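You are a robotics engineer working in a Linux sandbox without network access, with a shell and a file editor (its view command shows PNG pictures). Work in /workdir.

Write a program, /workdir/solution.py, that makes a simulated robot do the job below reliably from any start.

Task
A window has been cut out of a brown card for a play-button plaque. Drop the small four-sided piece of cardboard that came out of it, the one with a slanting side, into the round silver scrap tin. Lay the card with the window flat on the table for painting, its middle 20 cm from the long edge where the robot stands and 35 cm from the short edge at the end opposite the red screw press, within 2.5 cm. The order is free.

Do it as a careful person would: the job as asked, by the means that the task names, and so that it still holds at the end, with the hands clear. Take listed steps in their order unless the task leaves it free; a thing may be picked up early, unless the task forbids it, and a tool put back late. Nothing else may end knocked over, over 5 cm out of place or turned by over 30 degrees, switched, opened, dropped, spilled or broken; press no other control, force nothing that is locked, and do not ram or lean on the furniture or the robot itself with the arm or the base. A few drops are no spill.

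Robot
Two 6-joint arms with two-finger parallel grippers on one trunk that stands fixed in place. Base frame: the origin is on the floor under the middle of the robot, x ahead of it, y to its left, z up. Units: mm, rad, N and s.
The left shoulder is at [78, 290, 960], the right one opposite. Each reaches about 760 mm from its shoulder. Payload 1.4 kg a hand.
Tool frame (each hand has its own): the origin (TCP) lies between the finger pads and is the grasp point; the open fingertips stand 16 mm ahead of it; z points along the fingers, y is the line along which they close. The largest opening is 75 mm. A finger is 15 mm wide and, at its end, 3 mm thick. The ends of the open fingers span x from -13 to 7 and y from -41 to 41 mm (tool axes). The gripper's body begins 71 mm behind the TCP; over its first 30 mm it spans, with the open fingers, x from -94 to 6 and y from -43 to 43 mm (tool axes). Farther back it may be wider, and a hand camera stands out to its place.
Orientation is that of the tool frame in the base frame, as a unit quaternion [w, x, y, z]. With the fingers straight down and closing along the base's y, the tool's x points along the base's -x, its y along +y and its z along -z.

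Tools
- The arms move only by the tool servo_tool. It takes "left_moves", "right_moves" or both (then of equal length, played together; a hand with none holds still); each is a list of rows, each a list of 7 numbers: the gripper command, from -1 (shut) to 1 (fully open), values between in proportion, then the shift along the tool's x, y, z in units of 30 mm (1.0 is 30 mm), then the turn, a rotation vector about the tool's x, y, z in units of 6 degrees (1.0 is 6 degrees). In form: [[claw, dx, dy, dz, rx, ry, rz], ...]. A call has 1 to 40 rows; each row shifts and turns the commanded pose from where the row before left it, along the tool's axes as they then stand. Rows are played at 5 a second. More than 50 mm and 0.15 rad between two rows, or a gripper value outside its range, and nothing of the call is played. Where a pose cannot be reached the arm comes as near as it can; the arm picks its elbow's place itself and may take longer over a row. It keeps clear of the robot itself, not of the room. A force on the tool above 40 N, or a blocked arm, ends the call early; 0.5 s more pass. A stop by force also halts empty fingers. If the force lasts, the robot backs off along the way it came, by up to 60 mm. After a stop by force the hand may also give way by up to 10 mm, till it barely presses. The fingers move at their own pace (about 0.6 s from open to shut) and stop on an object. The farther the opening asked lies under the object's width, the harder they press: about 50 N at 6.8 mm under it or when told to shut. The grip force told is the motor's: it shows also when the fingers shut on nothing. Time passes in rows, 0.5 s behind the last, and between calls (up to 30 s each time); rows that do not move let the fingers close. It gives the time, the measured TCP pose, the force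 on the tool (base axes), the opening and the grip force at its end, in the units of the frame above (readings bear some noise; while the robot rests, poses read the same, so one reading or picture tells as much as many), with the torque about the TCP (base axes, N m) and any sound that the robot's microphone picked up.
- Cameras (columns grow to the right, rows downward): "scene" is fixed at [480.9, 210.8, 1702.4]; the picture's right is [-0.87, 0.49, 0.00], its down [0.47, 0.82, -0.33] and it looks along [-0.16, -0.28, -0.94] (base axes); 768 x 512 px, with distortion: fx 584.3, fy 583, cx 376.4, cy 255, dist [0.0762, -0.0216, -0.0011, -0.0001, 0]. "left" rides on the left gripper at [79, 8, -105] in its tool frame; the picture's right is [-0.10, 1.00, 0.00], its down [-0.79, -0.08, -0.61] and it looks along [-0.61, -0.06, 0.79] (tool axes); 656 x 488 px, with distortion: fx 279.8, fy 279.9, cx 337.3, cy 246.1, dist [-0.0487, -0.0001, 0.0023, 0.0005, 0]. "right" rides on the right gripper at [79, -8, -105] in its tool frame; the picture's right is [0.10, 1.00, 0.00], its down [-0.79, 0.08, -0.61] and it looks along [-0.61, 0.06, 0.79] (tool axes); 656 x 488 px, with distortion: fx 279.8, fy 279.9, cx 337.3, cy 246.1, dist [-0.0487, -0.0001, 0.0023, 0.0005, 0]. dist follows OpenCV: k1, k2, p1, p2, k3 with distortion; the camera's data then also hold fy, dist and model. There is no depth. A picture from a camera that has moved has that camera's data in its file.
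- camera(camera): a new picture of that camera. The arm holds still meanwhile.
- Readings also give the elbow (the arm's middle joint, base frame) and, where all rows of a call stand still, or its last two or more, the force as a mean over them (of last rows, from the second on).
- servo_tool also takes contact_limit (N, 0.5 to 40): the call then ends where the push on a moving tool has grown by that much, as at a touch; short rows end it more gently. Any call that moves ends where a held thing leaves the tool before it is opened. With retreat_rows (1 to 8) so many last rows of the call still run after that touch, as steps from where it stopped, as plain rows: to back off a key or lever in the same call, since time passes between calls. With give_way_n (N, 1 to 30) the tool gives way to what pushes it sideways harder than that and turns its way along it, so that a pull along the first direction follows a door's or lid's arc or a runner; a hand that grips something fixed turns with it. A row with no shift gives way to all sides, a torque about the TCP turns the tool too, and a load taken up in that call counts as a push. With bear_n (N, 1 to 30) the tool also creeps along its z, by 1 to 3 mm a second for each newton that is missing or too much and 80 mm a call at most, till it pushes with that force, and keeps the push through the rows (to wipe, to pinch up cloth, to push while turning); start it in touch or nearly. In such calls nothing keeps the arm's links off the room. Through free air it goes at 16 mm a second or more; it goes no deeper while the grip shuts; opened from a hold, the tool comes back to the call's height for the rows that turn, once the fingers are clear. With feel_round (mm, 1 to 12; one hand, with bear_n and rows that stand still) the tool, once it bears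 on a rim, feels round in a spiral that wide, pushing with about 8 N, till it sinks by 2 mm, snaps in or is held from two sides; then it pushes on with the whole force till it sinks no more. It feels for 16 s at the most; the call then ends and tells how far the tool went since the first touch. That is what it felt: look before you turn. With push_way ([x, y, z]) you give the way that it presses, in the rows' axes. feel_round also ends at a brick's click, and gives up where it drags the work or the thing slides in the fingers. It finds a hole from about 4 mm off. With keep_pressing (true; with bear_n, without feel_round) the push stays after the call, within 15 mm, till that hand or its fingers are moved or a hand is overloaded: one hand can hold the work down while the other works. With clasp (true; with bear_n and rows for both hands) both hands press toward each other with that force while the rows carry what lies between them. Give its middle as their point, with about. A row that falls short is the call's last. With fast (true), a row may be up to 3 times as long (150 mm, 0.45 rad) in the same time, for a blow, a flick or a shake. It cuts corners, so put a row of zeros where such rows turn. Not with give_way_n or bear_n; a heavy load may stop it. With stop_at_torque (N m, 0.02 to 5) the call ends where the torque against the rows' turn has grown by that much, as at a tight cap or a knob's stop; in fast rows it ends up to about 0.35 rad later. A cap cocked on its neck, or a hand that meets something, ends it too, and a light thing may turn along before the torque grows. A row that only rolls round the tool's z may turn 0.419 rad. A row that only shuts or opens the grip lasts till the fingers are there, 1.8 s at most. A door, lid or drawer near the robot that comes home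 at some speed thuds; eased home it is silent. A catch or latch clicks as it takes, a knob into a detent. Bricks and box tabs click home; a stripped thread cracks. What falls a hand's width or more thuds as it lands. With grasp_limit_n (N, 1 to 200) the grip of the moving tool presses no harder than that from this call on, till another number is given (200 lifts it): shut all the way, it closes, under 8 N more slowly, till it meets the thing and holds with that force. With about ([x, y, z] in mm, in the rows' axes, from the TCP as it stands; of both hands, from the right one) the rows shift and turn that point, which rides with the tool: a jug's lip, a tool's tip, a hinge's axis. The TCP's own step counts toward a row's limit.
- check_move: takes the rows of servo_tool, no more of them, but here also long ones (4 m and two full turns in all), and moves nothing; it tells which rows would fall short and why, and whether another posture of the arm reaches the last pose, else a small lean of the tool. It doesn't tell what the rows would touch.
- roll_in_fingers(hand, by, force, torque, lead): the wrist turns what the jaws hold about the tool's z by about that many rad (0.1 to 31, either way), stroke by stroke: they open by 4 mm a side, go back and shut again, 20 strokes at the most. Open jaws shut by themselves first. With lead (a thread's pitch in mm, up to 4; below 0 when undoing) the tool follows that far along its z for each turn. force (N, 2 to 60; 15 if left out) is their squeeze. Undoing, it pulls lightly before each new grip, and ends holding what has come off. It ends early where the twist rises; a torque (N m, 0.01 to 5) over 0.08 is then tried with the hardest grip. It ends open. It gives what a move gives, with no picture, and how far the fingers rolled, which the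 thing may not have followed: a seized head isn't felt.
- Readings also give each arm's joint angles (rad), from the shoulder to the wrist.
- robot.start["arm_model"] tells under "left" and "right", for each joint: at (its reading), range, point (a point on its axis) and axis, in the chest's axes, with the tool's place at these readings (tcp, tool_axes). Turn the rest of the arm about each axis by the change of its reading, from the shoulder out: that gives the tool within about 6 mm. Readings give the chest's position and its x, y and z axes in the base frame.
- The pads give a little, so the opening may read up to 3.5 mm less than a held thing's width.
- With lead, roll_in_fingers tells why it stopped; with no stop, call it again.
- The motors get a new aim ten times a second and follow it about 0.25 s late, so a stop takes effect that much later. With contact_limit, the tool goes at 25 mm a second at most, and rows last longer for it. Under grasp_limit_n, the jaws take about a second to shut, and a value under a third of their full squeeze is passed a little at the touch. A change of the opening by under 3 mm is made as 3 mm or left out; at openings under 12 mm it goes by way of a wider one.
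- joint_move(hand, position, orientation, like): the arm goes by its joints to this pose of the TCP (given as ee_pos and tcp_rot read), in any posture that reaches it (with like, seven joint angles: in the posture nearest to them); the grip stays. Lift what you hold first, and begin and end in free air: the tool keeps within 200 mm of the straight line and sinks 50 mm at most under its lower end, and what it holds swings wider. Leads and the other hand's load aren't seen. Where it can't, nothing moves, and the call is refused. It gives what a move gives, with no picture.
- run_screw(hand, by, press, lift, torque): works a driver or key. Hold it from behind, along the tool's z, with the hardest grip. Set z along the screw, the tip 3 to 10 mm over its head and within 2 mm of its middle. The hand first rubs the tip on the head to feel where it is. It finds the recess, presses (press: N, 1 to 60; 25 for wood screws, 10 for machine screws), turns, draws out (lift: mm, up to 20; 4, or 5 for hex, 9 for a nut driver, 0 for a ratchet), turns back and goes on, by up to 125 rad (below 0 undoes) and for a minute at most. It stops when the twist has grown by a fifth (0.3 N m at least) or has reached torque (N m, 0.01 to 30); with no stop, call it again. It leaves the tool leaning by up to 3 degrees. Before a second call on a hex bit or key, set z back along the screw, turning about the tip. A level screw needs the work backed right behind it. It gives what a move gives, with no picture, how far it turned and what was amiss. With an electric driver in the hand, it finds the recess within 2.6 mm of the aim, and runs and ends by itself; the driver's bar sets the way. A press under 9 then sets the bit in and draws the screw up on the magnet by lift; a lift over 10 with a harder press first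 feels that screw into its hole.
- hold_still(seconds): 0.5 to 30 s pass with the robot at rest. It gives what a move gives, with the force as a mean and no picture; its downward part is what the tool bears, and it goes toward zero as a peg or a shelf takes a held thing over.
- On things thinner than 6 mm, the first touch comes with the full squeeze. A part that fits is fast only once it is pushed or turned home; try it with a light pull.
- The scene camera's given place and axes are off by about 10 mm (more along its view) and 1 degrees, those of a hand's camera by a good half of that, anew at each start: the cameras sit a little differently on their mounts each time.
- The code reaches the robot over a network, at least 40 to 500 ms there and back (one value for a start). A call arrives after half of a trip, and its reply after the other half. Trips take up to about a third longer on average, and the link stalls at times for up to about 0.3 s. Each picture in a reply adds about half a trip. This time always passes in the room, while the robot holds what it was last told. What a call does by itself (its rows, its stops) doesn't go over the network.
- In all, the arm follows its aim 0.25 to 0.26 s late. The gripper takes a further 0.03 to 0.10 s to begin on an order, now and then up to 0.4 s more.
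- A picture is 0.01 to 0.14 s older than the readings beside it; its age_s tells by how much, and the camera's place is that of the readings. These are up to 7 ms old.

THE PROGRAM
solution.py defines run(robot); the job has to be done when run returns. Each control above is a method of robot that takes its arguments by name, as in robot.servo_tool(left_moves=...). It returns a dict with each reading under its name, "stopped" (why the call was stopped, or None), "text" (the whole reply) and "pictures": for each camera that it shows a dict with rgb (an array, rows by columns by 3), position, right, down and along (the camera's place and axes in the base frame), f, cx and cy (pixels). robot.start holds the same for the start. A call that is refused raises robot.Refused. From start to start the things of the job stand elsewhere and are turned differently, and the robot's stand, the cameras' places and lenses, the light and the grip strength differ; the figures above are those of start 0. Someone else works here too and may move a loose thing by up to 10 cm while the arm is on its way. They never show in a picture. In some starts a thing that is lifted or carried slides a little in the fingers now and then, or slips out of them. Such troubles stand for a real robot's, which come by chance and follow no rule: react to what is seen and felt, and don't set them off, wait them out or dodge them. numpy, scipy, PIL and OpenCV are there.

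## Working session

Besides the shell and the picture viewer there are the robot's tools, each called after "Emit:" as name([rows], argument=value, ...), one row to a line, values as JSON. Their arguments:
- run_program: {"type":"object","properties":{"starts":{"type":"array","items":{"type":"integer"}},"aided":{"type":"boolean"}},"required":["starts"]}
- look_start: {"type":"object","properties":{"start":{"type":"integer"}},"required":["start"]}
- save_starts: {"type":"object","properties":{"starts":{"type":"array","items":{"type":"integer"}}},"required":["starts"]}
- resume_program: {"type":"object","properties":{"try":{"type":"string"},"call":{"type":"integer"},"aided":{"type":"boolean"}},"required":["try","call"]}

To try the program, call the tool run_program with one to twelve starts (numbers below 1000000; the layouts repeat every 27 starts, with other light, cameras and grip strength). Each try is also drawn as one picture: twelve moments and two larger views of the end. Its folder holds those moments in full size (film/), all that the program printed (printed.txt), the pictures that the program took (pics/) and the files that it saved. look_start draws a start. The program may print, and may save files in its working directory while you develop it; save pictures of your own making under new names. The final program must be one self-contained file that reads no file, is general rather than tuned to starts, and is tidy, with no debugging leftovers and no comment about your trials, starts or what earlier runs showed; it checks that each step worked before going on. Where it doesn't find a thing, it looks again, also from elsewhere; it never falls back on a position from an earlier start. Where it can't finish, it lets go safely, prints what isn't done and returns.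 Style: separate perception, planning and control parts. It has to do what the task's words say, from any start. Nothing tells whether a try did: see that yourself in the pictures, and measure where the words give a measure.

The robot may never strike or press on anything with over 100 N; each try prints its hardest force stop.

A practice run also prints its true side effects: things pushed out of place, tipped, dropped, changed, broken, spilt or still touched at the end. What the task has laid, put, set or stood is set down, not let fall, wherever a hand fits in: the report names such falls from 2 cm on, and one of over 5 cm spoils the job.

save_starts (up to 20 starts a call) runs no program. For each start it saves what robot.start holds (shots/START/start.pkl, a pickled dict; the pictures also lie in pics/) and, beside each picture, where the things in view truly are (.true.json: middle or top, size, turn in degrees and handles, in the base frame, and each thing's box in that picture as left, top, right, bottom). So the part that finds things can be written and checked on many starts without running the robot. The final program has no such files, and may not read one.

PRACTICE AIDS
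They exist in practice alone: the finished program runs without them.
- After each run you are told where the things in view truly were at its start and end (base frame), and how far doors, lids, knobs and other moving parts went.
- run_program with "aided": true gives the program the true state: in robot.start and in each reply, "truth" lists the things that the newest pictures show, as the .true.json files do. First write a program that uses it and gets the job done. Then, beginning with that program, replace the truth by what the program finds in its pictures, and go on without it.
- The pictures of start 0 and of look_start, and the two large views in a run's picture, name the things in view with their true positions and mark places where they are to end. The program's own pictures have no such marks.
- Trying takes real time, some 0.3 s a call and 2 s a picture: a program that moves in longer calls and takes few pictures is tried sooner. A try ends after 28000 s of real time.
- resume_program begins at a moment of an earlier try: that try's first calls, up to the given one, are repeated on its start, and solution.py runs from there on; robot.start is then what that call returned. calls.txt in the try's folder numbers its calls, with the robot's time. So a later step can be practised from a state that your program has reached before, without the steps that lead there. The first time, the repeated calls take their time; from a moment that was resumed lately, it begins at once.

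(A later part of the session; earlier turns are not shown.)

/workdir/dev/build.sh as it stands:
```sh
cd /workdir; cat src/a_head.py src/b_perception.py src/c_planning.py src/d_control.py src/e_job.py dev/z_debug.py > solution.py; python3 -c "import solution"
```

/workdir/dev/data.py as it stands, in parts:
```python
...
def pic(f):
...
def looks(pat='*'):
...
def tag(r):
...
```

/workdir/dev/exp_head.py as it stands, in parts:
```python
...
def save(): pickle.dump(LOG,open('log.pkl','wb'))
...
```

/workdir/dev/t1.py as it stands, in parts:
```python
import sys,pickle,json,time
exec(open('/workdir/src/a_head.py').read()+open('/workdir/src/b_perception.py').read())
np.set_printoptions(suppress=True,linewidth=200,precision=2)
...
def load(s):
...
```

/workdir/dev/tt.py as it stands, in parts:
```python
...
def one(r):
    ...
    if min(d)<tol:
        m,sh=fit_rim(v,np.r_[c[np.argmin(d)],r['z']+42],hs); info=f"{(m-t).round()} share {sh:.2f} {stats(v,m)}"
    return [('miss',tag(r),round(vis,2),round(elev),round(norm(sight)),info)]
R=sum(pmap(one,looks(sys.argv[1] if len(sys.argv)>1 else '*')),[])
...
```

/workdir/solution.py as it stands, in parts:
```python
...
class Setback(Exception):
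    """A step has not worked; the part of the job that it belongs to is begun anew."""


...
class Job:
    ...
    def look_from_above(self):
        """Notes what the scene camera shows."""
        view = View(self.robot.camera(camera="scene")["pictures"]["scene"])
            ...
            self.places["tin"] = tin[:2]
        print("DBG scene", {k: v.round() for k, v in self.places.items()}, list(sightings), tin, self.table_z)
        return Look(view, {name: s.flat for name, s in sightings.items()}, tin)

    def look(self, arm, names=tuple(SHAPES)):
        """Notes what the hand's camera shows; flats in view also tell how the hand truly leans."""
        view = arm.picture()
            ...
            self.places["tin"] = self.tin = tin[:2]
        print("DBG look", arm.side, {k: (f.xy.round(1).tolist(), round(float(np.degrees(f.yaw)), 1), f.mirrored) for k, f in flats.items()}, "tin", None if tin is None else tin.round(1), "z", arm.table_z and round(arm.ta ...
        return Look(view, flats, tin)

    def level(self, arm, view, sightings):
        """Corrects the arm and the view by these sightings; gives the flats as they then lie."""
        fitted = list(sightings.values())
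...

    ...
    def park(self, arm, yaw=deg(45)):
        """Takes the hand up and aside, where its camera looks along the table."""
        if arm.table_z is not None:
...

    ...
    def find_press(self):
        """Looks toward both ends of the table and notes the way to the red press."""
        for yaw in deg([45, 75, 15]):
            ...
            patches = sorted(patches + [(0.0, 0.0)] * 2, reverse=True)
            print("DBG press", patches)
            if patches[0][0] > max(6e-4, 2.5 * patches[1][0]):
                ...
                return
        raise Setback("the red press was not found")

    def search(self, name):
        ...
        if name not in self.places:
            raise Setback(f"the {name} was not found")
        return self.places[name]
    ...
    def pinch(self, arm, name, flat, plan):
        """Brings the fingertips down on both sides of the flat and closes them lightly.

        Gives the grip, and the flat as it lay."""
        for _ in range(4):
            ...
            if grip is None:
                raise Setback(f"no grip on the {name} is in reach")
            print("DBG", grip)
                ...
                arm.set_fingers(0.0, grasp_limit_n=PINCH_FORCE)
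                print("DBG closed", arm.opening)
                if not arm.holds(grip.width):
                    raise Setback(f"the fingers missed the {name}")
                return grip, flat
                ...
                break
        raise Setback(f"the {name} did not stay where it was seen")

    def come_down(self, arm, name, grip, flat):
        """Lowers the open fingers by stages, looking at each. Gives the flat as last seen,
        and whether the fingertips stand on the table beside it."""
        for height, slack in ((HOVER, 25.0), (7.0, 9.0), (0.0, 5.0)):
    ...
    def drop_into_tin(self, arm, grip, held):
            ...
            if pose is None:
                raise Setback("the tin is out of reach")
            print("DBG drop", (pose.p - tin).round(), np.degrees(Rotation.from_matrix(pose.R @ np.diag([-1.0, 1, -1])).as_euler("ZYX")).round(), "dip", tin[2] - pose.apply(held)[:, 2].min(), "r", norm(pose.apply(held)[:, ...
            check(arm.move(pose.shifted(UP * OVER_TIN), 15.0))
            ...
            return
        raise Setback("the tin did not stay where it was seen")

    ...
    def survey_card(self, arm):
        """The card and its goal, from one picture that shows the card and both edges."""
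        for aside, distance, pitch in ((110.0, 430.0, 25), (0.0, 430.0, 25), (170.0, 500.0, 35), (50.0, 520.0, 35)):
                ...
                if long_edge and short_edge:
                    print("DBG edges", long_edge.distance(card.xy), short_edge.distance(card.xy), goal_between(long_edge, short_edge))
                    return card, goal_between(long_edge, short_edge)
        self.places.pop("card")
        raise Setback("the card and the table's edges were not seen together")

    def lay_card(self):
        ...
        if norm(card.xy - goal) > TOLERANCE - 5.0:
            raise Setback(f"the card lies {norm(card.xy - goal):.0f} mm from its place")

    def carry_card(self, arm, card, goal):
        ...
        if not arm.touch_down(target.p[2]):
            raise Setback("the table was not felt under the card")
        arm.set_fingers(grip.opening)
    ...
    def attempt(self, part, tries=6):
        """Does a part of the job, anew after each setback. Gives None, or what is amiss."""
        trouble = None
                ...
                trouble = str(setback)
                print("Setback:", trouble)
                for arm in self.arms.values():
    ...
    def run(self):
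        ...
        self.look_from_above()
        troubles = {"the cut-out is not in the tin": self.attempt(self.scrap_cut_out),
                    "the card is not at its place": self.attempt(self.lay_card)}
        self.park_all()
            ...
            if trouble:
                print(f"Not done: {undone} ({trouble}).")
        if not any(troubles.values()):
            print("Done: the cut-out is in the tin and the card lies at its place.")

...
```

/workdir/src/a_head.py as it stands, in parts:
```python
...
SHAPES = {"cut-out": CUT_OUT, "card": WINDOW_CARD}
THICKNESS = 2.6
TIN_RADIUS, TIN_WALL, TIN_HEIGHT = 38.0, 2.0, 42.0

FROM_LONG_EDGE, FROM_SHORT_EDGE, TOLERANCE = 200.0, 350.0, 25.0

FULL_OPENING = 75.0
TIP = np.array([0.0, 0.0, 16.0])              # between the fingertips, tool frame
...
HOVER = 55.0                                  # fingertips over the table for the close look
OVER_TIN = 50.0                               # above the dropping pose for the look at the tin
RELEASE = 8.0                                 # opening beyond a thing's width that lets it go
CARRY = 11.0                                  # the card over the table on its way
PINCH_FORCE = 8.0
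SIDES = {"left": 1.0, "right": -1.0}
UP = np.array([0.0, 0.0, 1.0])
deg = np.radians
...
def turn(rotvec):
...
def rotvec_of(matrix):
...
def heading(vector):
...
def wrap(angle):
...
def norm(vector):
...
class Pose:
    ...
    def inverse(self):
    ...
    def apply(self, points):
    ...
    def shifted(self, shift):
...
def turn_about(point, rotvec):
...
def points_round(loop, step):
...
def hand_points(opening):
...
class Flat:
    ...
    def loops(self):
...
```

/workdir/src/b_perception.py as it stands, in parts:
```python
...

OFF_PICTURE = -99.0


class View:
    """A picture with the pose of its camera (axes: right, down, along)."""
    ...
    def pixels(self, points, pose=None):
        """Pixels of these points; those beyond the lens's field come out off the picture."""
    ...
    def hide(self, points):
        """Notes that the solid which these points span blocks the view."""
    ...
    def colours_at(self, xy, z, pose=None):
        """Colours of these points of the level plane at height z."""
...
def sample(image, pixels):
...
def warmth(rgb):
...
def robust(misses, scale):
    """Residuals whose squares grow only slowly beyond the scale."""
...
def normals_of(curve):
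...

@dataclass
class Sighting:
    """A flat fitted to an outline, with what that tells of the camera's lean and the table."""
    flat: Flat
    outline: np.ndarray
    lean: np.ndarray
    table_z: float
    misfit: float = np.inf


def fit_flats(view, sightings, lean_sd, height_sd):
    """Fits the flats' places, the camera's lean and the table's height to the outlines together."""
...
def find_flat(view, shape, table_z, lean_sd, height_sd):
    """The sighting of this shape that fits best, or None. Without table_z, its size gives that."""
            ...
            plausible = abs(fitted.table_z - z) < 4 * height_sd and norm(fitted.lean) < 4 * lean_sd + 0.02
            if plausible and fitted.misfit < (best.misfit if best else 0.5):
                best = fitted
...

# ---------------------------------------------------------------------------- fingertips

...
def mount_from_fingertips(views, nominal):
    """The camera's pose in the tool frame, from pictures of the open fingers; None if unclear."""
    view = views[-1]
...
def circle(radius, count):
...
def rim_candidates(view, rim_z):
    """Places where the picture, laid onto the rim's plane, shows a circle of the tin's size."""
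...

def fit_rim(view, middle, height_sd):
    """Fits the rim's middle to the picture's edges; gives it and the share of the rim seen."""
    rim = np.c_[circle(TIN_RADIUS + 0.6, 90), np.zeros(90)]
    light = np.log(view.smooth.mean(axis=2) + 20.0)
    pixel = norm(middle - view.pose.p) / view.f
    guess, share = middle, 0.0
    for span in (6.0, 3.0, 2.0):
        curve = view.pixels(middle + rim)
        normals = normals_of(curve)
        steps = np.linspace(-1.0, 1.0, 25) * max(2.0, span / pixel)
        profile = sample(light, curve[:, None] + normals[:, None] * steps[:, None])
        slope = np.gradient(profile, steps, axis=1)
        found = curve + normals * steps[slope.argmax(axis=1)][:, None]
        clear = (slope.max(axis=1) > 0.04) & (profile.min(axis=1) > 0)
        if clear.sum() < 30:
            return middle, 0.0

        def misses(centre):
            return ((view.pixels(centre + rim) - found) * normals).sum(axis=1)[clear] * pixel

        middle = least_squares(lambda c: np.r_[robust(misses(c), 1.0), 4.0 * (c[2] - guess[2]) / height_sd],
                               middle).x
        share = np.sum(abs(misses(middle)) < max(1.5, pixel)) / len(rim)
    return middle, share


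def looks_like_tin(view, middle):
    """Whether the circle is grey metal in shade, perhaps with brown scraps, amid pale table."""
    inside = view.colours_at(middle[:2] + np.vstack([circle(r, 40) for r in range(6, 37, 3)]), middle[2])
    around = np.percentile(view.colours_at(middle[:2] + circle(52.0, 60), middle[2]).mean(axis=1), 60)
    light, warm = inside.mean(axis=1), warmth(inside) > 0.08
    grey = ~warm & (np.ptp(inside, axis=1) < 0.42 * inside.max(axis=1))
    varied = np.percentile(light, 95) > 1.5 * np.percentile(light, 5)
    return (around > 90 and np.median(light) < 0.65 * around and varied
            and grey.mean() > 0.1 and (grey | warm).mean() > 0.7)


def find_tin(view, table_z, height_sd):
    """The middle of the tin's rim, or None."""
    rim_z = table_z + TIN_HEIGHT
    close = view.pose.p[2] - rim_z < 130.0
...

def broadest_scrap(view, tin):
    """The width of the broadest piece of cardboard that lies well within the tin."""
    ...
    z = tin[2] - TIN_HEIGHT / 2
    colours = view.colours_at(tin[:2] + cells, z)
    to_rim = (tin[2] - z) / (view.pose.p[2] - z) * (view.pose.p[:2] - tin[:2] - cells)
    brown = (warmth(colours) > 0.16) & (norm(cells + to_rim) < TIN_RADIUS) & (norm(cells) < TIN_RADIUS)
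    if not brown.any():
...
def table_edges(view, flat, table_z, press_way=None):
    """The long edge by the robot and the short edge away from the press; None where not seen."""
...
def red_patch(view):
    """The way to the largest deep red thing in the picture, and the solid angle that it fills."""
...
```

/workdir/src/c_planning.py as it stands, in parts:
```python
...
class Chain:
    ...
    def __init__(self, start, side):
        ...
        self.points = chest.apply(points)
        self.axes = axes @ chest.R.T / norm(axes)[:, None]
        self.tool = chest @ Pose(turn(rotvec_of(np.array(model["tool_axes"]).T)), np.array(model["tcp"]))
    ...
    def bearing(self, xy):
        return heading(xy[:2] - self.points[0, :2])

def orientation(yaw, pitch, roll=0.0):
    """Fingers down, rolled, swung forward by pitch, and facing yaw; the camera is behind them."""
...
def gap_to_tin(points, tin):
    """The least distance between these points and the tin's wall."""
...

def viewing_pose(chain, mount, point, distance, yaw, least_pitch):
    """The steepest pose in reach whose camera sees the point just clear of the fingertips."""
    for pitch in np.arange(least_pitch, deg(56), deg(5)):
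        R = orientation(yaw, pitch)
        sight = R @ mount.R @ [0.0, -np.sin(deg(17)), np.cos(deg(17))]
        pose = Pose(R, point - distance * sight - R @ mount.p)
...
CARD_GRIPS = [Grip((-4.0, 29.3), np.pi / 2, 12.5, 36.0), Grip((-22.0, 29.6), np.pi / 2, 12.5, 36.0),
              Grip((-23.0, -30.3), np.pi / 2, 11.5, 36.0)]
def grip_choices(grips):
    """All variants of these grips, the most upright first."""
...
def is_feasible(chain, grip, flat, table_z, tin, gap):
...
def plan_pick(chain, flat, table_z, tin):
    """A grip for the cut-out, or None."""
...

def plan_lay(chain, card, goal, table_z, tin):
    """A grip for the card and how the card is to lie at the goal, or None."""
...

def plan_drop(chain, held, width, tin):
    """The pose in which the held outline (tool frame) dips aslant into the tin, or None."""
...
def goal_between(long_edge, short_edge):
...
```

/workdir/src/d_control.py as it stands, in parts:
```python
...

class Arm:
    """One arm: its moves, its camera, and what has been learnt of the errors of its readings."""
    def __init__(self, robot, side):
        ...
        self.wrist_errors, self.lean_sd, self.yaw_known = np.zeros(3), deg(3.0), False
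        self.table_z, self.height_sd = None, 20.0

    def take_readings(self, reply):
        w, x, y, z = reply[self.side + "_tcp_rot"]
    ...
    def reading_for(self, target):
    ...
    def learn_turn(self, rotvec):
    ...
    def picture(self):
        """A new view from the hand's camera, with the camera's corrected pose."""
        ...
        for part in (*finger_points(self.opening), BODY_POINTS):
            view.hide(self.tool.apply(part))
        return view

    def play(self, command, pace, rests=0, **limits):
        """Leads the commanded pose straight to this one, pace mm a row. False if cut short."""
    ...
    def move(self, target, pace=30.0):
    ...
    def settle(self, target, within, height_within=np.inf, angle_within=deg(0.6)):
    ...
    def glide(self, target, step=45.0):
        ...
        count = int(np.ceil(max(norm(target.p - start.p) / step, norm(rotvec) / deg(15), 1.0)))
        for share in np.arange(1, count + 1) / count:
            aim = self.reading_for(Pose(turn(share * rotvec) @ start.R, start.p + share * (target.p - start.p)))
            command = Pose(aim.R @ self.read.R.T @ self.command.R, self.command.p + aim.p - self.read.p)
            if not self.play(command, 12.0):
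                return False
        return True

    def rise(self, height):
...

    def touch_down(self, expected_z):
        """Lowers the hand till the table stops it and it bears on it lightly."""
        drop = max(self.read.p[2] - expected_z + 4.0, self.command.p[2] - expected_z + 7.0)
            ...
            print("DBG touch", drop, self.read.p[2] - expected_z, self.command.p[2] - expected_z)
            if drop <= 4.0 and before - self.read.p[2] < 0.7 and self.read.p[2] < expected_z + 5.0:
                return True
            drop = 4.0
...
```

View /workdir/view/a.png

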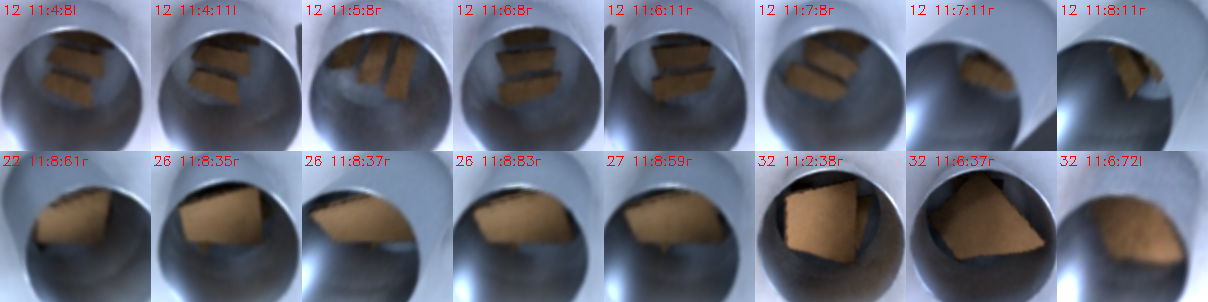

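```bash
cd /workdir && python3 - <<'E'
p='/workdir/src/b_perception.py'; s=open(p).read()
old=s[s.index("def fit_rim("):s.index("def broadest_scrap(")]
new='''def fit_rim(view, middle, height_sd):
    """Fits the rim's middle to the picture's edges. Gives it, the share of the rim that is
    in free view, and the share that shows as an edge."""
    rim = np.c_[circle(TIN_RADIUS + 0.6, 90), np.zeros(90)]
    light = np.log(view.smooth.mean(axis=2) + 20.0)
    pixel = norm(middle - view.pose.p) / view.f
    guess = middle
    for span in (6.0, 3.0, 2.0):
        curve = view.pixels(middle + rim)
        normals, free = normals_of(curve), view.shows(curve)
        steps = np.linspace(-1.0, 1.0, 25) * max(2.0, span / pixel)
        slope = np.gradient(sample(light, curve[:, None] + normals[:, None] * steps[:, None]), steps, axis=1)
        found = curve + normals * steps[slope.argmax(axis=1)][:, None]
        clear = (slope.max(axis=1) > 0.03) & view.shows(found)
        if clear.sum() < 20:
            return middle, 0.0, 0.0

        def misses(centre):
            return ((view.pixels(centre + rim) - found) * normals).sum(axis=1)[clear] * pixel

        middle = least_squares(lambda c: np.r_[robust(misses(c), 1.0), 4.0 * (c[2] - guess[2]) / height_sd],
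                               middle).x
    return middle, free.mean(), np.sum(abs(misses(middle)) < max(1.2, pixel)) / len(rim)


def looks_like_tin(view, middle):
    """Whether the circle is grey metal in shade, perhaps with brown scraps, amid pale table."""
    inside = view.colours_at(middle[:2] + np.vstack([circle(r, 40) for r in range(6, 37, 3)]), middle[2])
    around = view.colours_at(middle[:2] + np.vstack([circle(45.0, 60), circle(54.0, 60)]), middle[2])
    light, table = inside.mean(axis=1), np.percentile(around.mean(axis=1), 70)
    warm = warmth(inside) > 0.08
    grey = ~warm & (np.ptp(inside, axis=1) < 0.42 * inside.max(axis=1))
    varied = np.percentile(light, 95) > 1.5 * np.percentile(light, 5)
    return (table > 90 and np.median(light) < 0.65 * table and varied and np.mean(warmth(around) > 0.08) < 0.3
            and grey.mean() > 0.1 and (grey | warm).mean() > 0.7)


def find_tin(view, table_z, height_sd):
    """The middle of the tin's rim, or None."""
    rim_z = table_z + TIN_HEIGHT
    best, best_share = None, 0.65
    for xy in rim_candidates(view, rim_z):
        middle, _, share = fit_rim(view, np.r_[xy, rim_z], height_sd)
        sight = view.pose.p - middle
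        if (share > best_share and abs(middle[2] - rim_z) < 3 * height_sd
                and sight[2] > 0.4 * norm(sight) and looks_like_tin(view, middle)):
            best, best_share = middle, share
    return best


def follow_tin(view, expected):
    """The middle of the rim, seen from near and perhaps half hidden; None if it isn't about there."""
    fits = [fit_rim(view, expected + np.r_[shift, 0.0], 4.0) for shift in np.vstack([[0.0, 0.0], circle(8.0, 4)])]
    middle, free, share = max(fits, key=lambda fit: fit[2])
    print("DBG follow", (middle - expected).round(1), round(free, 2), round(share, 2))
    return middle if share > max(0.25, 0.6 * free) and norm(middle - expected) < 20.0 else None


'''
s=s.replace(old,new)
open(p,'w').write(s)

p='/workdir/src/d_control.py'; s=open(p).read()
s=s.replace('''        self.table_z, self.height_sd = None, 20.0
''','''        self.table_z, self.height_sd = None, 20.0
        self.load = None
''')
s=s.replace('''class Arm:''','''@dataclass
class Load:
    """What a hand holds."""
    name: str
    width: float
    outline: np.ndarray      # in the tool frame
    origin: Pose             # of the tool when it took hold


class Arm:''')
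s=s.replace('''            view.hide(self.tool.apply(part))
''','''            view.hide(self.tool.apply(part))
        if self.load:
            view.hide(self.tool.apply(self.load.outline))
''')
s=s.replace('''        for share in np.arange(1, count + 1) / count:
''','''        self.command = self.command      # placeholder
        for share in np.arange(1, count + 1) / count:
''') if False else s
s=s.replace('''        for share in np.arange(1, count + 1) / count:
            aim = self.reading_for(Pose(turn(share * rotvec) @ start.R, start.p + share * (target.p - start.p)))
            command = Pose(aim.R @ self.read.R.T @ self.command.R, self.command.p + aim.p - self.read.p)
            if not self.play(command, 12.0):
                return False
        return True
''','''        lag = (self.command.p - self.read.p) * [1.0, 1.0, 0.0]
        for share in np.arange(1, count + 1) / count:
            aim = self.reading_for(Pose(turn(share * rotvec) @ start.R, start.p + share * (target.p - start.p)))
            if not self.play(Pose(aim.R @ self.read.R.T @ self.command.R, aim.p + lag), 12.0):
                return False
            lag = self.command.p - self.read.p
        return True
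''')
s=s.replace('''    def touch_down(self, expected_z):
        """Lowers the hand till the table stops it and it bears on it lightly."""''','''    def touch_down(self, expected_z, enough=-np.inf):
        """Lowers the hand till the table stops it, or till it is no higher than enough."""''')
s=s.replace('''            if drop <= 4.0 and before - self.read.p[2] < 0.7 and self.read.p[2] < expected_z + 5.0:
''','''            stopped = drop <= 4.0 and before - self.read.p[2] < 0.7 and self.read.p[2] < expected_z + 5.0
            if stopped or self.read.p[2] < enough:
''')
open(p,'w').write(s)
E
cat > src/e_job.py <<'E'
# ======================================================================================
# The job
# ======================================================================================

class Setback(Exception):
    """A step has not worked; the part of the job that it belongs to is begun anew."""


@dataclass
class Look:
    view: View
    flats: dict
    tin: np.ndarray

    def shows(self, name):
        return self.tin is not None if name == "tin" else name in self.flats


class Job:
    def __init__(self, robot):
        self.robot = robot
        self.arms = [Arm(robot, side) for side in SIDES]
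        self.safe_z = min(arm.read.p[2] for arm in self.arms) - 15.0
        self.table_z = None
        self.places = {}            # where each thing was last seen, by any camera
        self.flats = {}             # how each flat thing then lay
        self.tin = None             # where a hand's camera, which is truer, last saw the tin
        self.long_edge = None       # as the scene camera sees it
        self.press_way = None
        self.cut_out_taken = False

    # ------------------------------------------------------------------------- looking

    def note(self, flats, tin):
        self.flats.update(flats)
        self.places.update({name: flat.xy for name, flat in flats.items()})
        if tin is not None:
            self.places["tin"] = tin[:2]

    def look_from_above(self):
        """Notes what the scene camera shows."""
        view = View(self.robot.camera(camera="scene")["pictures"]["scene"])
        sightings = find_flats(view, SHAPES, self.table_z, deg(0.6), 40.0)
        for sighting in sightings.values():
            self.table_z = self.table_z or sighting.table_z
            self.long_edge = self.long_edge or table_edges(view, sighting.flat, sighting.table_z)[0]
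        tin = None if self.table_z is None else find_tin(view, self.table_z, 15.0)
        self.note({name: sighting.flat for name, sighting in sightings.items()}, tin)
        print("DBG scene", {k: v.round().tolist() for k, v in self.places.items()}, list(sightings), tin is not None, self.table_z, self.long_edge, record(view, self.table_z))

    def look(self, arm, names=tuple(SHAPES)):
        """Notes what the hand's camera shows; flats in view also tell how the hand truly leans."""
        view = arm.picture()
        arm.table_z = arm.table_z or self.table_z
        sightings = find_flats(view, names, arm.table_z, arm.lean_sd, arm.height_sd)
        flats = self.level(arm, view, sightings) if sightings else {}
        tin = None if arm.table_z is None else find_tin(view, arm.table_z, arm.height_sd)
        self.note(flats, tin)
        if tin is not None:
            self.tin = tin[:2]
        print("DBG look", arm.side, {k: (f.xy.round(1).tolist(), round(float(np.degrees(f.yaw)), 1), f.mirrored) for k, f in flats.items()}, "tin", None if tin is None else tin.round(1), "z", arm.table_z and round(arm.table_z, 1), np.degrees(arm.wrist_errors).round(1), arm.mount_known, record(view, arm.table_z, arm))
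        return Look(view, flats, tin)

    def level(self, arm, view, sightings):
        """Corrects the arm and the view by these sightings; gives the flats as they then lie."""
        first = next(iter(sightings.values()))
        lean, table_z, yaw = first.lean, first.table_z, 0.0
        view.pose = turn_about(view.pose.p, lean) @ view.pose
        if self.long_edge and not arm.yaw_known:
            edge = table_edges(view, first.flat, table_z)[0]
            if edge and abs(wrap(heading(self.long_edge.inward) - heading(edge.inward))) < deg(12):
                yaw, arm.yaw_known = wrap(heading(self.long_edge.inward) - heading(edge.inward)), True
        tool = arm.tool
        arm.learn_turn(rotvec_of(turn(UP * yaw) @ turn(lean)))
        camera = Pose(turn(UP * yaw) @ turn(lean) @ tool.R, tool.p) @ arm.mount
        change, view.pose = camera @ view.pose.inverse(), camera
        arm.table_z, arm.lean_sd, arm.height_sd = table_z + change.p[2], deg(0.5), 4.0
        self.table_z = self.table_z or arm.table_z
        return {name: replace(s.flat, xy=change.apply(np.r_[s.flat.xy, table_z])[:2], yaw=s.flat.yaw + yaw)
                for name, s in sightings.items()}

    def look_at(self, arm, xy, distance, least_pitch=0.0):
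        table_z = arm.table_z or self.table_z
        pose = viewing_pose(arm.chain, arm.mount, np.r_[xy, table_z], distance, least_pitch)
        if pose is None:
            return Look(None, {}, None)
        if arm.load is None:
            arm.asked_opening = FULL_OPENING
        arm.move(pose, 15.0 if arm.load else 30.0)
        self.check_load(arm)
        return self.look(arm, () if arm.load else tuple(SHAPES))

    def spot(self, arm, name, distance):
        """Looks at a thing where it was last seen and, if it isn't there, round about that place."""
        place = self.places[name]
        for shift, distance in (((0.0, 0.0), distance), ((80.0, 0.0), 340.0), ((-60.0, 40.0), 340.0)):
            look = self.look_at(arm, place + shift, distance)
            if look.shows(name):
                return look
        del self.places[name]
        raise Setback(f"the {name} was not where it had been seen")

    def park(self, arm, yaw=deg(45)):
        """Takes the hand up and aside, where its camera looks along the table."""
        if arm.table_z is not None:
            arm.rise(arm.table_z + TIN_HEIGHT + 50.0)
        sign = SIDES[arm.side]
        arm.asked_opening = FULL_OPENING
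        pose = Pose(orientation(sign * yaw, deg(70)), np.array([350.0, sign * 470.0, self.safe_z]))
        if norm(arm.read.p - pose.p) > 20.0 or norm(rotvec_of(pose.R.T @ arm.tool.R)) > deg(5):
            arm.move(pose, 40.0)

    def park_all(self, but=None):
        for arm in self.arms:
            if arm is not but:
                self.park(arm)

    def find_press(self):
        """Looks toward both ends of the table and notes the way to the red press."""
        for yaw in deg([45, 75, 15]):
            patches = [(0.0, 0.0)] * 2
            for arm in self.arms:
                self.park(arm, yaw)
                way, size = red_patch(arm.picture())
                if way[1] * SIDES[arm.side] > 0.3 * norm(way):
                    patches.append((size, SIDES[arm.side]))
            patches.sort(reverse=True)
            print("DBG press", patches)
            if patches[0][0] > max(6e-4, 2.5 * patches[1][0]):
                self.press_way = np.array([0.0, patches[0][1]])
                return
        raise Setback("the red press was not found")

    def place_of(self, name):
        """Where a thing was last seen. One that is lost is looked for from above,
        then with the hands' cameras along the table."""
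        if name not in self.places:
            self.park_all()
            self.look_from_above()
        for arm in self.arms:
            if name not in self.places:
                self.sweep(arm, name)
        if name not in self.places:
            raise Setback(f"the {name} was not found")
        return self.places[name]

    def sweep(self, arm, name):
        for x, y in ((330.0, 350.0), (330.0, 130.0), (460.0, 130.0), (460.0, 350.0)):
            arm.move(Pose(orientation(0.0, deg(15)), np.array([x, y * SIDES[arm.side], self.safe_z])))
            if self.look(arm).shows(name):
                break
        self.park(arm)

    def tin_for(self, arm):
        return None if self.tin is None else np.r_[self.tin, (arm.table_z or self.table_z) + TIN_HEIGHT]

    def take_arm(self, places, is_able=lambda arm: True):
        """Gives the able arm with the shortest way to the farthest of these places; parks the other."""
        arms = sorted(self.arms, key=lambda arm: max(norm(xy - arm.chain.shoulder) for xy in places))
        arm = next((arm for arm in arms if is_able(arm)), arms[0])
        self.park_all(but=arm)
        return arm

    # ------------------------------------------------------------------------ handling

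    def pinch(self, arm, name, flat, plan):
        """Brings the fingertips down on both sides of the flat and closes them lightly.

        Gives the grip, and the flat as it lay."""
        for _ in range(4):
            grip = plan(flat)
            if grip is None:
                raise Setback(f"no grip on the {name} is in reach")
            print("DBG", grip)
            arm.asked_opening = grip.opening
            flat, in_place = self.come_down(arm, name, grip, flat)
            if in_place:
                arm.set_fingers(0.0, grasp_limit_n=PINCH_FORCE)
                print("DBG closed", arm.opening)
                if not arm.holds(grip.width):
                    raise Setback(f"the fingers missed the {name}")
                outline = np.insert(flat.loops()[0], 2, arm.table_z + THICKNESS / 2, axis=1)
                squeezed = arm.tool.inverse().apply(np.r_[flat.place(grip.point), arm.table_z]) * [0.0, 1.0, 0.0]
                arm.load = Load(name, grip.width, arm.tool.inverse().apply(outline) - squeezed, arm.tool)
                return grip, flat
            arm.rise(arm.table_z + TIP[2] + HOVER)
            if flat is None:
                break
        raise Setback(f"the {name} did not stay where it was seen")

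    def come_down(self, arm, name, grip, flat):
        """Lowers the open fingers by stages, looking at each. Gives the flat as last seen,
        and whether the fingertips stand on the table beside it."""
        for height, slack in ((HOVER, 25.0), (7.0, 9.0), (0.0, 5.0)):
            target = grip.pose(flat, arm.table_z)
            if height > 0.0:
                arm.move(target.shifted(UP * height), 25.0 if height == HOVER else 12.0)
            if height < HOVER and not arm.settle(target, 1.5, angle_within=deg(0.4)):
                return flat, False
            if height == 0.0 and not arm.touch_down(target.p[2]):
                return flat, False
            flat = self.look(arm, [name]).flats.get(name)
            if flat is None:
                return None, False
            target, tool = grip.pose(flat, arm.table_z), arm.tool
            if (norm(target.p[:2] - tool.p[:2]) > slack or norm(rotvec_of(target.R.T @ tool.R)) > deg(slack)
                    or gap_to_tin(target.apply(hand_points(grip.opening)), self.tin_for(arm)) < 3.0):
                return flat, False
        return flat, True

    def check_load(self, arm):
        if arm.load and not arm.holds(arm.load.width):
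            name, arm.load = arm.load.name, None
            raise Setback(f"the {name} slipped out of the fingers")

    def let_go(self, arm):
        """Lays what the hand still holds back on the table, opens the fingers and takes the hand up."""
        if arm.load and arm.holds(arm.load.width):
            place = arm.load.origin
            if arm.read.p[2] > place.p[2] + 2 * CARRY:
                arm.rise(place.p[2] + TIN_HEIGHT + 30.0)
                arm.move(place.shifted(UP * (TIN_HEIGHT + 30.0)), 15.0)
                arm.move(place.shifted(UP * CARRY), 12.0)
            arm.touch_down(place.p[2], place.p[2] + 2.5)
            self.places[arm.load.name] = arm.tool.apply(arm.load.outline).mean(axis=0)[:2]
        if arm.asked_opening == 0.0:
            arm.release(arm.opening + 2 * RELEASE)
        if arm.table_z is not None:
            arm.rise(arm.table_z + TIP[2] + HOVER)

    # ------------------------------------------------------------- the cut-out and the tin

    def scrap_cut_out(self):
        if self.cut_out_taken and self.tin_holds_cut_out():
            return

        def plan(arm, flat):
            return plan_pick(arm.chain, flat, arm.table_z or self.table_z, self.tin_for(arm))

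        arm = self.take_arm([self.place_of("cut-out"), self.place_of("tin")],
                            lambda arm: plan(arm, self.flats["cut-out"]))
        self.spot(arm, "tin", 330.0)
        flat = self.spot(arm, "cut-out", 260.0).flats["cut-out"]
        self.pinch(arm, "cut-out", flat, lambda flat: plan(arm, flat))
        self.cut_out_taken = True
        del self.places["cut-out"]
        self.drop_into_tin(arm)
        if not self.tin_holds_cut_out(arm):
            raise Setback("the cut-out was not seen in the tin")

    def tin_holds_cut_out(self, arm=None):
        look = self.spot(arm or self.take_arm([self.place_of("tin")]), "tin", 230.0)
        print("DBG scrap", broadest_scrap(look.view, look.tin))
        return "cut-out" not in look.flats and broadest_scrap(look.view, look.tin) > BROADER_THAN_OFFCUTS

    def drop_into_tin(self, arm):
        arm.rise(arm.table_z + TIN_HEIGHT + 40.0)
        self.check_load(arm)
        for _ in range(4):
            pose = plan_drop(arm.chain, arm.load.outline, arm.load.width, self.tin_for(arm))
            if pose is None:
                raise Setback("the tin is out of reach")
            print("DBG drop", (pose.p - self.tin_for(arm)).round(), np.degrees(Rotation.from_matrix(pose.R @ np.diag([-1.0, 1, -1])).as_euler("ZYX")).round(), "dip", self.tin_for(arm)[2] - pose.apply(arm.load.outline)[:, 2].min(), "r", norm(pose.apply(arm.load.outline)[:, :2] - self.tin).max())
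            if self.dip_into_tin(arm, pose):
                arm.release(arm.load.width + RELEASE)
                arm.rise(arm.read.p[2] + 40.0)
                return
            arm.rise(pose.p[2] + OVER_TIN)
            self.spot(arm, "tin", 300.0)
        raise Setback("the tin did not stay where it was seen")

    def dip_into_tin(self, arm, pose):
        """Lowers the load into the tin's mouth by stages, looking at each. False if the tin has gone."""
        tin = self.tin_for(arm)
        for height in (OVER_TIN, OVER_TIN / 2, 0.0):
            if height == OVER_TIN:
                arm.move(pose.shifted(UP * height), 15.0)
            else:
                arm.glide(pose.shifted(UP * height))
                arm.settle(pose.shifted(UP * height), 2.0, 6.0 if height else 3.0, deg(2))
            self.check_load(arm)
            view = arm.picture()
            seen = follow_tin(view, tin)
            print("DBG dip", height, "piece-tin", (arm.tool.apply(arm.load.outline).mean(axis=0) - tin).round(1), record(view, arm.table_z, arm, tin))
            if seen is None and height > 0.0:
                return False
            if height > 0.0:
                pose, tin = pose.shifted(seen - tin), seen
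        self.places["tin"] = self.tin = tin[:2]
        return True

    # ------------------------------------------------------------------------- the card

    def survey_card(self, arm):
        """The card and its goal, from one picture that shows the card and both edges."""
        for aside, distance, pitch in ((110.0, 430.0, 25), (0.0, 430.0, 25), (170.0, 500.0, 35), (50.0, 520.0, 35)):
            look = self.look_at(arm, self.places["card"] - aside * self.press_way, distance, deg(pitch))
            if look.shows("card"):
                card = look.flats["card"]
                long_edge, short_edge = table_edges(look.view, card, arm.table_z, self.press_way)
                if long_edge and short_edge:
                    print("DBG edges", long_edge.distance(card.xy), short_edge.distance(card.xy), goal_between(long_edge, short_edge))
                    return card, goal_between(long_edge, short_edge)
        del self.places["card"]
        raise Setback("the card and the table's edges were not seen together")

    def lay_card(self):
        if self.press_way is None:
            self.find_press()
        arm = self.take_arm([self.place_of("card") - 100.0 * self.press_way])
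        card, goal = self.survey_card(arm)
        for _ in range(2):
            if norm(card.xy - goal) < TOLERANCE / 2:
                return
            self.carry_card(arm, card, goal)
            card, goal = self.survey_card(arm)
        if norm(card.xy - goal) > TOLERANCE - 5.0:
            raise Setback(f"the card lies {norm(card.xy - goal):.0f} mm from its place")

    def carry_card(self, arm, surveyed, goal):
        def plan(card):
            drift = card.xy - surveyed.xy       # a small one is the survey's error, which the goal shares
            place = goal + drift if norm(drift) < 15.0 else goal
            return plan_lay(arm.chain, card, place, arm.table_z, self.tin_for(arm)) or (None, None)

        grip, card = self.pinch(arm, "card", surveyed, lambda card: plan(card)[0])
        laid = plan(card)[1]
        start = arm.tool
        target = grip.pose(laid, arm.table_z) @ grip.pose(card, arm.table_z).inverse() @ start
        print("DBG lay", np.degrees(laid.yaw - card.yaw))
        arm.rise(start.p[2] + CARRY)
        self.check_load(arm)
        arrived = arm.glide(target.shifted(UP * CARRY)) and arm.settle(target, 2.0, angle_within=deg(1))
        self.places["card"] = arm.tool.apply(arm.load.outline).mean(axis=0)[:2]
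        self.check_load(arm)
        if not arrived:
            raise Setback("the hand did not get to the card's place")
        if not arm.touch_down(target.p[2], target.p[2] + 2.5):
            raise Setback("the table was not felt under the card")
        arm.release(grip.opening)
        arm.rise(target.p[2] + HOVER)

    # ---------------------------------------------------------------------------- in all

    def attempt(self, part, tries=6):
        """Does a part of the job, anew after each setback. Gives None, or what is amiss."""
        trouble = None
        for _ in range(tries):
            try:
                part()
                return None
            except (Setback, self.robot.Refused) as setback:
                trouble = str(setback)
                print("Setback:", trouble)
                for arm in self.arms:
                    self.let_go(arm)
        return trouble

    def run(self):
        self.attempt(self.find_press, tries=1)
        self.park_all()
        self.look_from_above()
        troubles = {"the cut-out is not in the tin": self.attempt(self.scrap_cut_out),
                    "the card is not at its place": self.attempt(self.lay_card)}
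        self.park_all()
        for undone, trouble in troubles.items():
            if trouble:
                print(f"Not done: {undone} ({trouble}).")
        if not any(troubles.values()):
            print("Done: the cut-out is in the tin and the card lies at its place.")


def run(robot):
    Job(robot).run()
E
python3 - <<'E'
p='/workdir/src/b_perception.py'; s=open(p).read()
s=s.replace('''# ---------------------------------------------------------------------------- fingertips''','''def find_flats(view, names, table_z, lean_sd, height_sd):
    """Sightings of these flats that agree on the camera's lean and the table's height."""
    found = {name: find_flat(view, SHAPES[name], table_z, lean_sd, height_sd) for name in names}
    found = dict(sorted(((name, s) for name, s in found.items() if s), key=lambda item: -len(item[1].outline)))
    if len(found) > 1:
        together = fit_flats(view, list(found.values()), lean_sd, height_sd)
        if all(sighting.misfit < GOOD_FIT for sighting in together):
            return dict(zip(found, together))
    return dict(list(found.items())[:1])


# ---------------------------------------------------------------------------- fingertips''')
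s=s.replace("best.misfit if best else 0.5","best.misfit if best else GOOD_FIT")
s=s.replace("OFF_PICTURE = -99.0\n","OFF_PICTURE = -99.0\nGOOD_FIT = 0.5                # pixels between an outline and its model, in the mean\n")
open(p,'w').write(s)
p='/workdir/src/a_head.py'; s=open(p).read()
s=s.replace('''TIN_RADIUS, TIN_WALL, TIN_HEIGHT = 38.0, 2.0, 42.0
''','''TIN_RADIUS, TIN_WALL, TIN_HEIGHT = 38.0, 2.0, 42.0
BROADER_THAN_OFFCUTS = 19.0
''')
open(p,'w').write(s)
p='/workdir/src/c_planning.py'; s=open(p).read()
s=s.replace('''        self.axes = axes @''','''        self.shoulder = self.points[0, :2]
        self.axes = axes @''').replace("xy[:2] - self.points[0, :2]","xy[:2] - self.shoulder")
s=s.replace("distance, yaw, least_pitch):","distance, least_pitch):").replace("        R = orientation(yaw, pitch)\n        sight","        R = orientation(0.0, pitch)\n        sight")
old=s[s.index("def plan_lay("):s.index("def plan_drop(")]
new='''def is_way_clear(grip, card, laid, table_z, tin, gap):
    """Whether the card and the hand pass the tin on the straight way between these places."""
    for share in np.linspace(0.2, 1.0, 5):
        between = replace(card, xy=card.xy + share * (laid.xy - card.xy), yaw=card.yaw + share * (laid.yaw - card.yaw))
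        rim = np.insert(points_round(between.loops()[0], 5.0), 2, table_z, axis=1)
        if gap_to_tin(np.vstack([rim, grip.pose(between, table_z).apply(hand_points(grip.opening))]), tin) < gap:
            return False
    return True


def plan_lay(chain, card, goal, table_z, tin):
    """A grip for the card and how the card is to lie at the goal, or None."""
    for gap in (14.0, 6.0):
        grips = [grip for grip in grip_choices(CARD_GRIPS) if is_feasible(chain, grip, card, table_z, tin, gap)]
        options = [(grip, change) for grip in grips for change in deg([0, -15, 15, -30, 30, -50, 50, -70, 70, -90, 90])]
        for grip, change in sorted(options, key=lambda option: option[0].pitch + 0.5 * abs(option[1])):
            laid = replace(card, xy=goal, yaw=card.yaw + change)
            if (is_way_clear(grip, card, laid, table_z, tin, gap)
                    and is_feasible(chain, grip, laid, table_z, tin, gap)):
                return grip, laid
    return None


'''
s=s.replace(old,new)
open(p,'w').write(s)
p='/workdir/src/d_control.py'; s=open(p).read()
s=s.replace('''    def touch_down(''','''    def release(self, opening):
        self.set_fingers(min(opening, FULL_OPENING))
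        self.load = None

    def touch_down(''')
open(p,'w').write(s)
E
cat > dev/z_debug.py <<'E'


import builtins as _b, pickle as _pk
_log, _recs, _state = open("log.txt", "w"), [], {"truth": {}, "pics": 0}


def print(*a):
    _b.print(*a, file=_log, flush=True)
    if not str(a[0]).startswith(("DBG", "  ")):
        _b.print(*a)


def record(view, z, arm=None, tin=None):
    r = dict(index=_state["pics"], cam=arm.side if arm else "scene", R=view.pose.R, p=view.pose.p, z=z, truth=dict(_state["truth"]),
             lean_sd=arm.lean_sd if arm else deg(.6), height_sd=arm.height_sd if arm else 40., tin=tin)
    if arm:
        r.update(tool=(arm.tool.R, arm.tool.p), opening=arm.opening, load=arm.load.outline if arm.load else None)
    _recs.append(r)
    _pk.dump(_recs, open("records.pkl", "wb"))
    return ""


class _Spy:
    def __init__(self, robot):
        self._r, self._last, self._n, self.job = robot, {}, 0, None
        self._truth(robot.start)

    def _truth(self, reply):
        for t in reply.get("truth") or []:
            if t.get("name") in ("cardboard cut-out", "scrap tin", "window card"):
                now = (tuple(t["centre"]), t.get("yaw"), t.get("tilt"))
                _state["truth"][t["name"]] = (np.array(now[0]), *now[1:])
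                if self._last.get(t["name"]) != now:
                    extra = ""
                    for arm in self.job.arms if self.job else []:
                        if arm.load and arm.load.name in t["name"] and arm.side + "_ee_pos" in reply and "cardboard" * (arm.load.name == "card") not in ("cardboard" if "cut" in t["name"] else "x",):
                            arm.take_readings(reply)
                            extra = f"in tool {arm.tool.inverse().apply(np.array(now[0])).round()} tool tilt {np.degrees(np.arccos((arm.tool.R @ arm.load.origin.R.T)[2, 2])):.0f} opening {arm.opening}"
                    print("   TRUE", t["name"], *now, extra)
                self._last[t["name"]] = now

    def __getattr__(self, name):
        f = getattr(self._r, name)
        if name not in ("camera", "servo_tool", "hold_still", "joint_move"):
            return f

        def call(**kw):
            reply = f(**kw)
            self._n += 1
            if name == "camera":
                _state["pics"] += 1
                print("   pic", self._n, kw["camera"])
            elif reply.get("stopped") or "sound" in reply["text"].lower():
                print("   call", self._n, reply.get("stopped"), [l for l in reply["text"].split("\n") if "sound" in l.lower()])
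            self._truth(reply)
            return reply
        return call


def run(robot):
    spy = _Spy(robot)
    spy.job = Job(spy)
    spy.job.run()
E
sed -i 's/m,sh=fit_rim/m,_,sh=fit_rim/' dev/tt.py; sh dev/build.sh; rm -f log.txt; python3 dev/tt.py 2>/dev/null | grep -v "no cand\| 1[0-9] 1[45]\| [0-9] 1[45]"; python3 -m pyflakes solution.py 2>&1 | head
```

```text
Counter({'ok': 152, 'none': 119, 'miss': 70, 'FALSE': 1})
FALSE 0:33:0r 1.0 47 402 [  73. -398.   27.]
miss 11:1:25r 1.0 21 162 [ 0. -2.  0.] share 0.87 [188.03   0.46   1.     0.     3.47]
miss 11:2:30r 1.0 19 168 [-0. -0. -3.] share 0.97 [151.48   0.47   1.     0.     3.67]
miss 11:2:32r 0.92 11 163 [-13.   5.  -0.] share 0.49 [180.67   0.45   0.2    0.8    2.07]
miss 11:4:25l 1.0 23 167 [ 8. 10. -4.] share 0.93 [210.96   0.42   1.     0.     4.54]
miss 11:6:29r 1.0 20 149 [ 2. -2. -1.] share 0.98 [199.42   0.42   1.     0.     3.48]
miss 11:7:27r 1.0 25 159 [-0. -2.  8.] share 0.89 [167.17   0.51   1.     0.     3.73]
miss 11:7:30r 1.0 21 150 [-0. -1.  7.] share 0.80 [189.46   0.48   1.     0.     3.54]
python3.13: No module named pyflakes
```

```bash
cd /workdir && cat > dev/tt2.py <<'E'
import sys;sys.path.insert(0,'/workdir/dev')
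from data import *
ims=[]
for r in looks():
    if tag(r) in sys.argv[1:]:
        v=view(r); hs=15. if r['cam']=='scene' else r['height_sd']; im=pic(r['file'])['rgb'].copy()
        for xy in rim_candidates(v,r['z']+42):
            m,fr,sh=fit_rim(v,np.r_[xy,r['z']+42],hs); ok=looks_like_tin(v,m)
            print(tag(r),m.round(),round(fr,2),round(sh,2),ok)
            if sh>.5:
              for p in v.pixels(m+np.c_[circle(38.6,24),np.zeros(24)]): cv2.circle(im,tuple(int(x) for x in p),1,(255,0,0) if ok else (0,200,0),-1)
        ims.append(cv2.resize(im,(656,488)))
Image.fromarray(np.hstack(ims)).save('/workdir/view/a.png')
E
python3 dev/tt2.py 0:33:0r
```

```text
0:33:0r [ 462. -127.  779.] 0.88 0.73 False
0:33:0r [ 413. -117.  811.] 0.92 0.39 False
0:33:0r [776.  54. 807.] 0.0 0.0 False
0:33:0r [ 526. -506.  829.] 1.0 0.67 True
0:33:0r [562. 260. 807.] 0.0 0.0 False
0:33:0r [ 524. -516.  829.] 1.0 0.69 True
0:33:0r [788.   2. 807.] 0.0 0.0 False
0:33:0r [369. 159. 802.] 1.0 0.31 True
```

View /workdir/view/a.png

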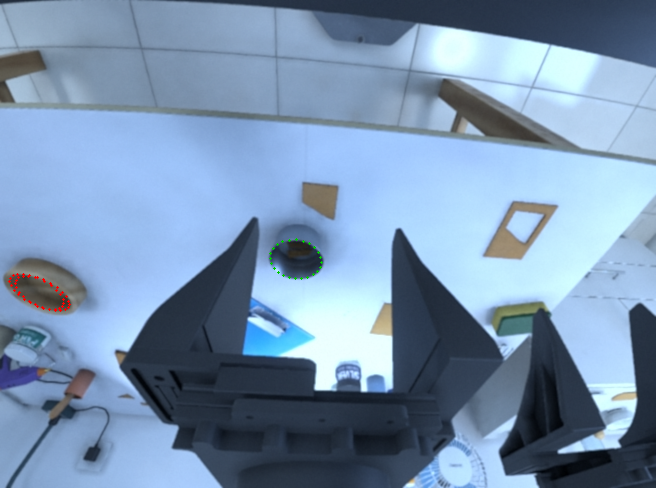

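```bash
cd /workdir && python3 - <<'E'
p='/workdir/src/b_perception.py'; s=open(p).read()
old=s[s.index("def looks_like_tin("):s.index("def find_tin(")]
new='''def colours_by_tin(view, tin, offsets, z):
    """Colours of these points beside the tin's axis, scaled so that the table round it is grey 180."""
    ring = view.colours_at(tin[:2] + np.vstack([circle(55.0, 60), circle(70.0, 60)]), tin[2])
    light = ring.mean(axis=1)
    table = np.median(ring[light >= np.median(light)], axis=0)
    return 180.0 * view.colours_at(tin[:2] + offsets, z) / np.maximum(table, 60.0)


def looks_like_tin(view, middle):
    """Whether the circle is grey metal in shade, perhaps with brown scraps, amid pale table."""
    inside = colours_by_tin(view, middle, np.vstack([circle(r, 40) for r in range(6, 37, 3)]), middle[2])
    around = colours_by_tin(view, middle, circle(44.0, 60), middle[2])
    light, warm = inside.mean(axis=1), warmth(inside) > 0.12
    grey = ~warm & (np.ptp(inside, axis=1) < 0.3 * inside.max(axis=1))
    varied = np.percentile(light, 95) > 1.5 * np.percentile(light, 5)
    return (np.median(light) < 120.0 and varied and np.mean(warmth(around) > 0.12) < 0.3
            and grey.mean() > 0.1 and (grey | warm).mean() > 0.8)


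'''
s=s.replace(old,new)
s=s.replace("colours = view.colours_at(tin[:2] + cells, z)","colours = colours_by_tin(view, tin, cells, z)").replace("warmth(colours) > 0.16","warmth(colours) > 0.21")
open(p,'w').write(s)
E
python3 dev/tt.py 2>/dev/null | grep -v "no cand\| [12][0-9] 1[456]\| [0-9] 1[45]"; python3 dev/tb.py;  python3 dev/tt2.py 0:33:0r; sh dev/build.sh; rm -f log.txt
```

```text
Counter({'ok': 153, 'none': 119, 'miss': 70})
False [(12, '11:3:18r', 49, 205), (12, '11:4:11l', 53, 279), (12, '11:5:8r', 55, 306), (12, '11:6:8r', 60, 324), (12, '11:8:8r', 54, 310), (13, '11:4:8l', 58, 326), (13, '11:6:11r', 53, 283), (13, '11:7:8r', 58, 346), (13, '11:7:11r', 38, 356), (13, '11:8:11r', 39, 321)]
True [(22, '11:8:61r', 46, 378), (26, '11:8:35r', 56, 326), (26, '11:8:37r', 41, 327), (26, '11:8:83r', 49, 362), (28, '11:8:59r', 50, 362), (32, '11:2:38r', 67, 213), (32, '11:6:72l', 44, 414), (33, '11:6:37r', 67, 210), (36, '11:5:36r', 61, 216), (37, '11:1:37r', 49, 236), (37, '11:3:44r', 62, 215), (38, '11:7:40r', 56, 216)]
dz 0.75625 1.9191367688364473
0:33:0r [ 462. -127.  779.] 0.88 0.73 True
0:33:0r [ 413. -117.  811.] 0.92 0.39 True
0:33:0r [776.  54. 807.] 0.0 0.0 False
0:33:0r [ 526. -506.  829.] 1.0 0.67 False
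0:33:0r [562. 260. 807.] 0.0 0.0 False
0:33:0r [ 524. -516.  829.] 1.0 0.69 False
0:33:0r [788.   2. 807.] 0.0 0.0 True
0:33:0r [369. 159. 802.] 1.0 0.31 True
```

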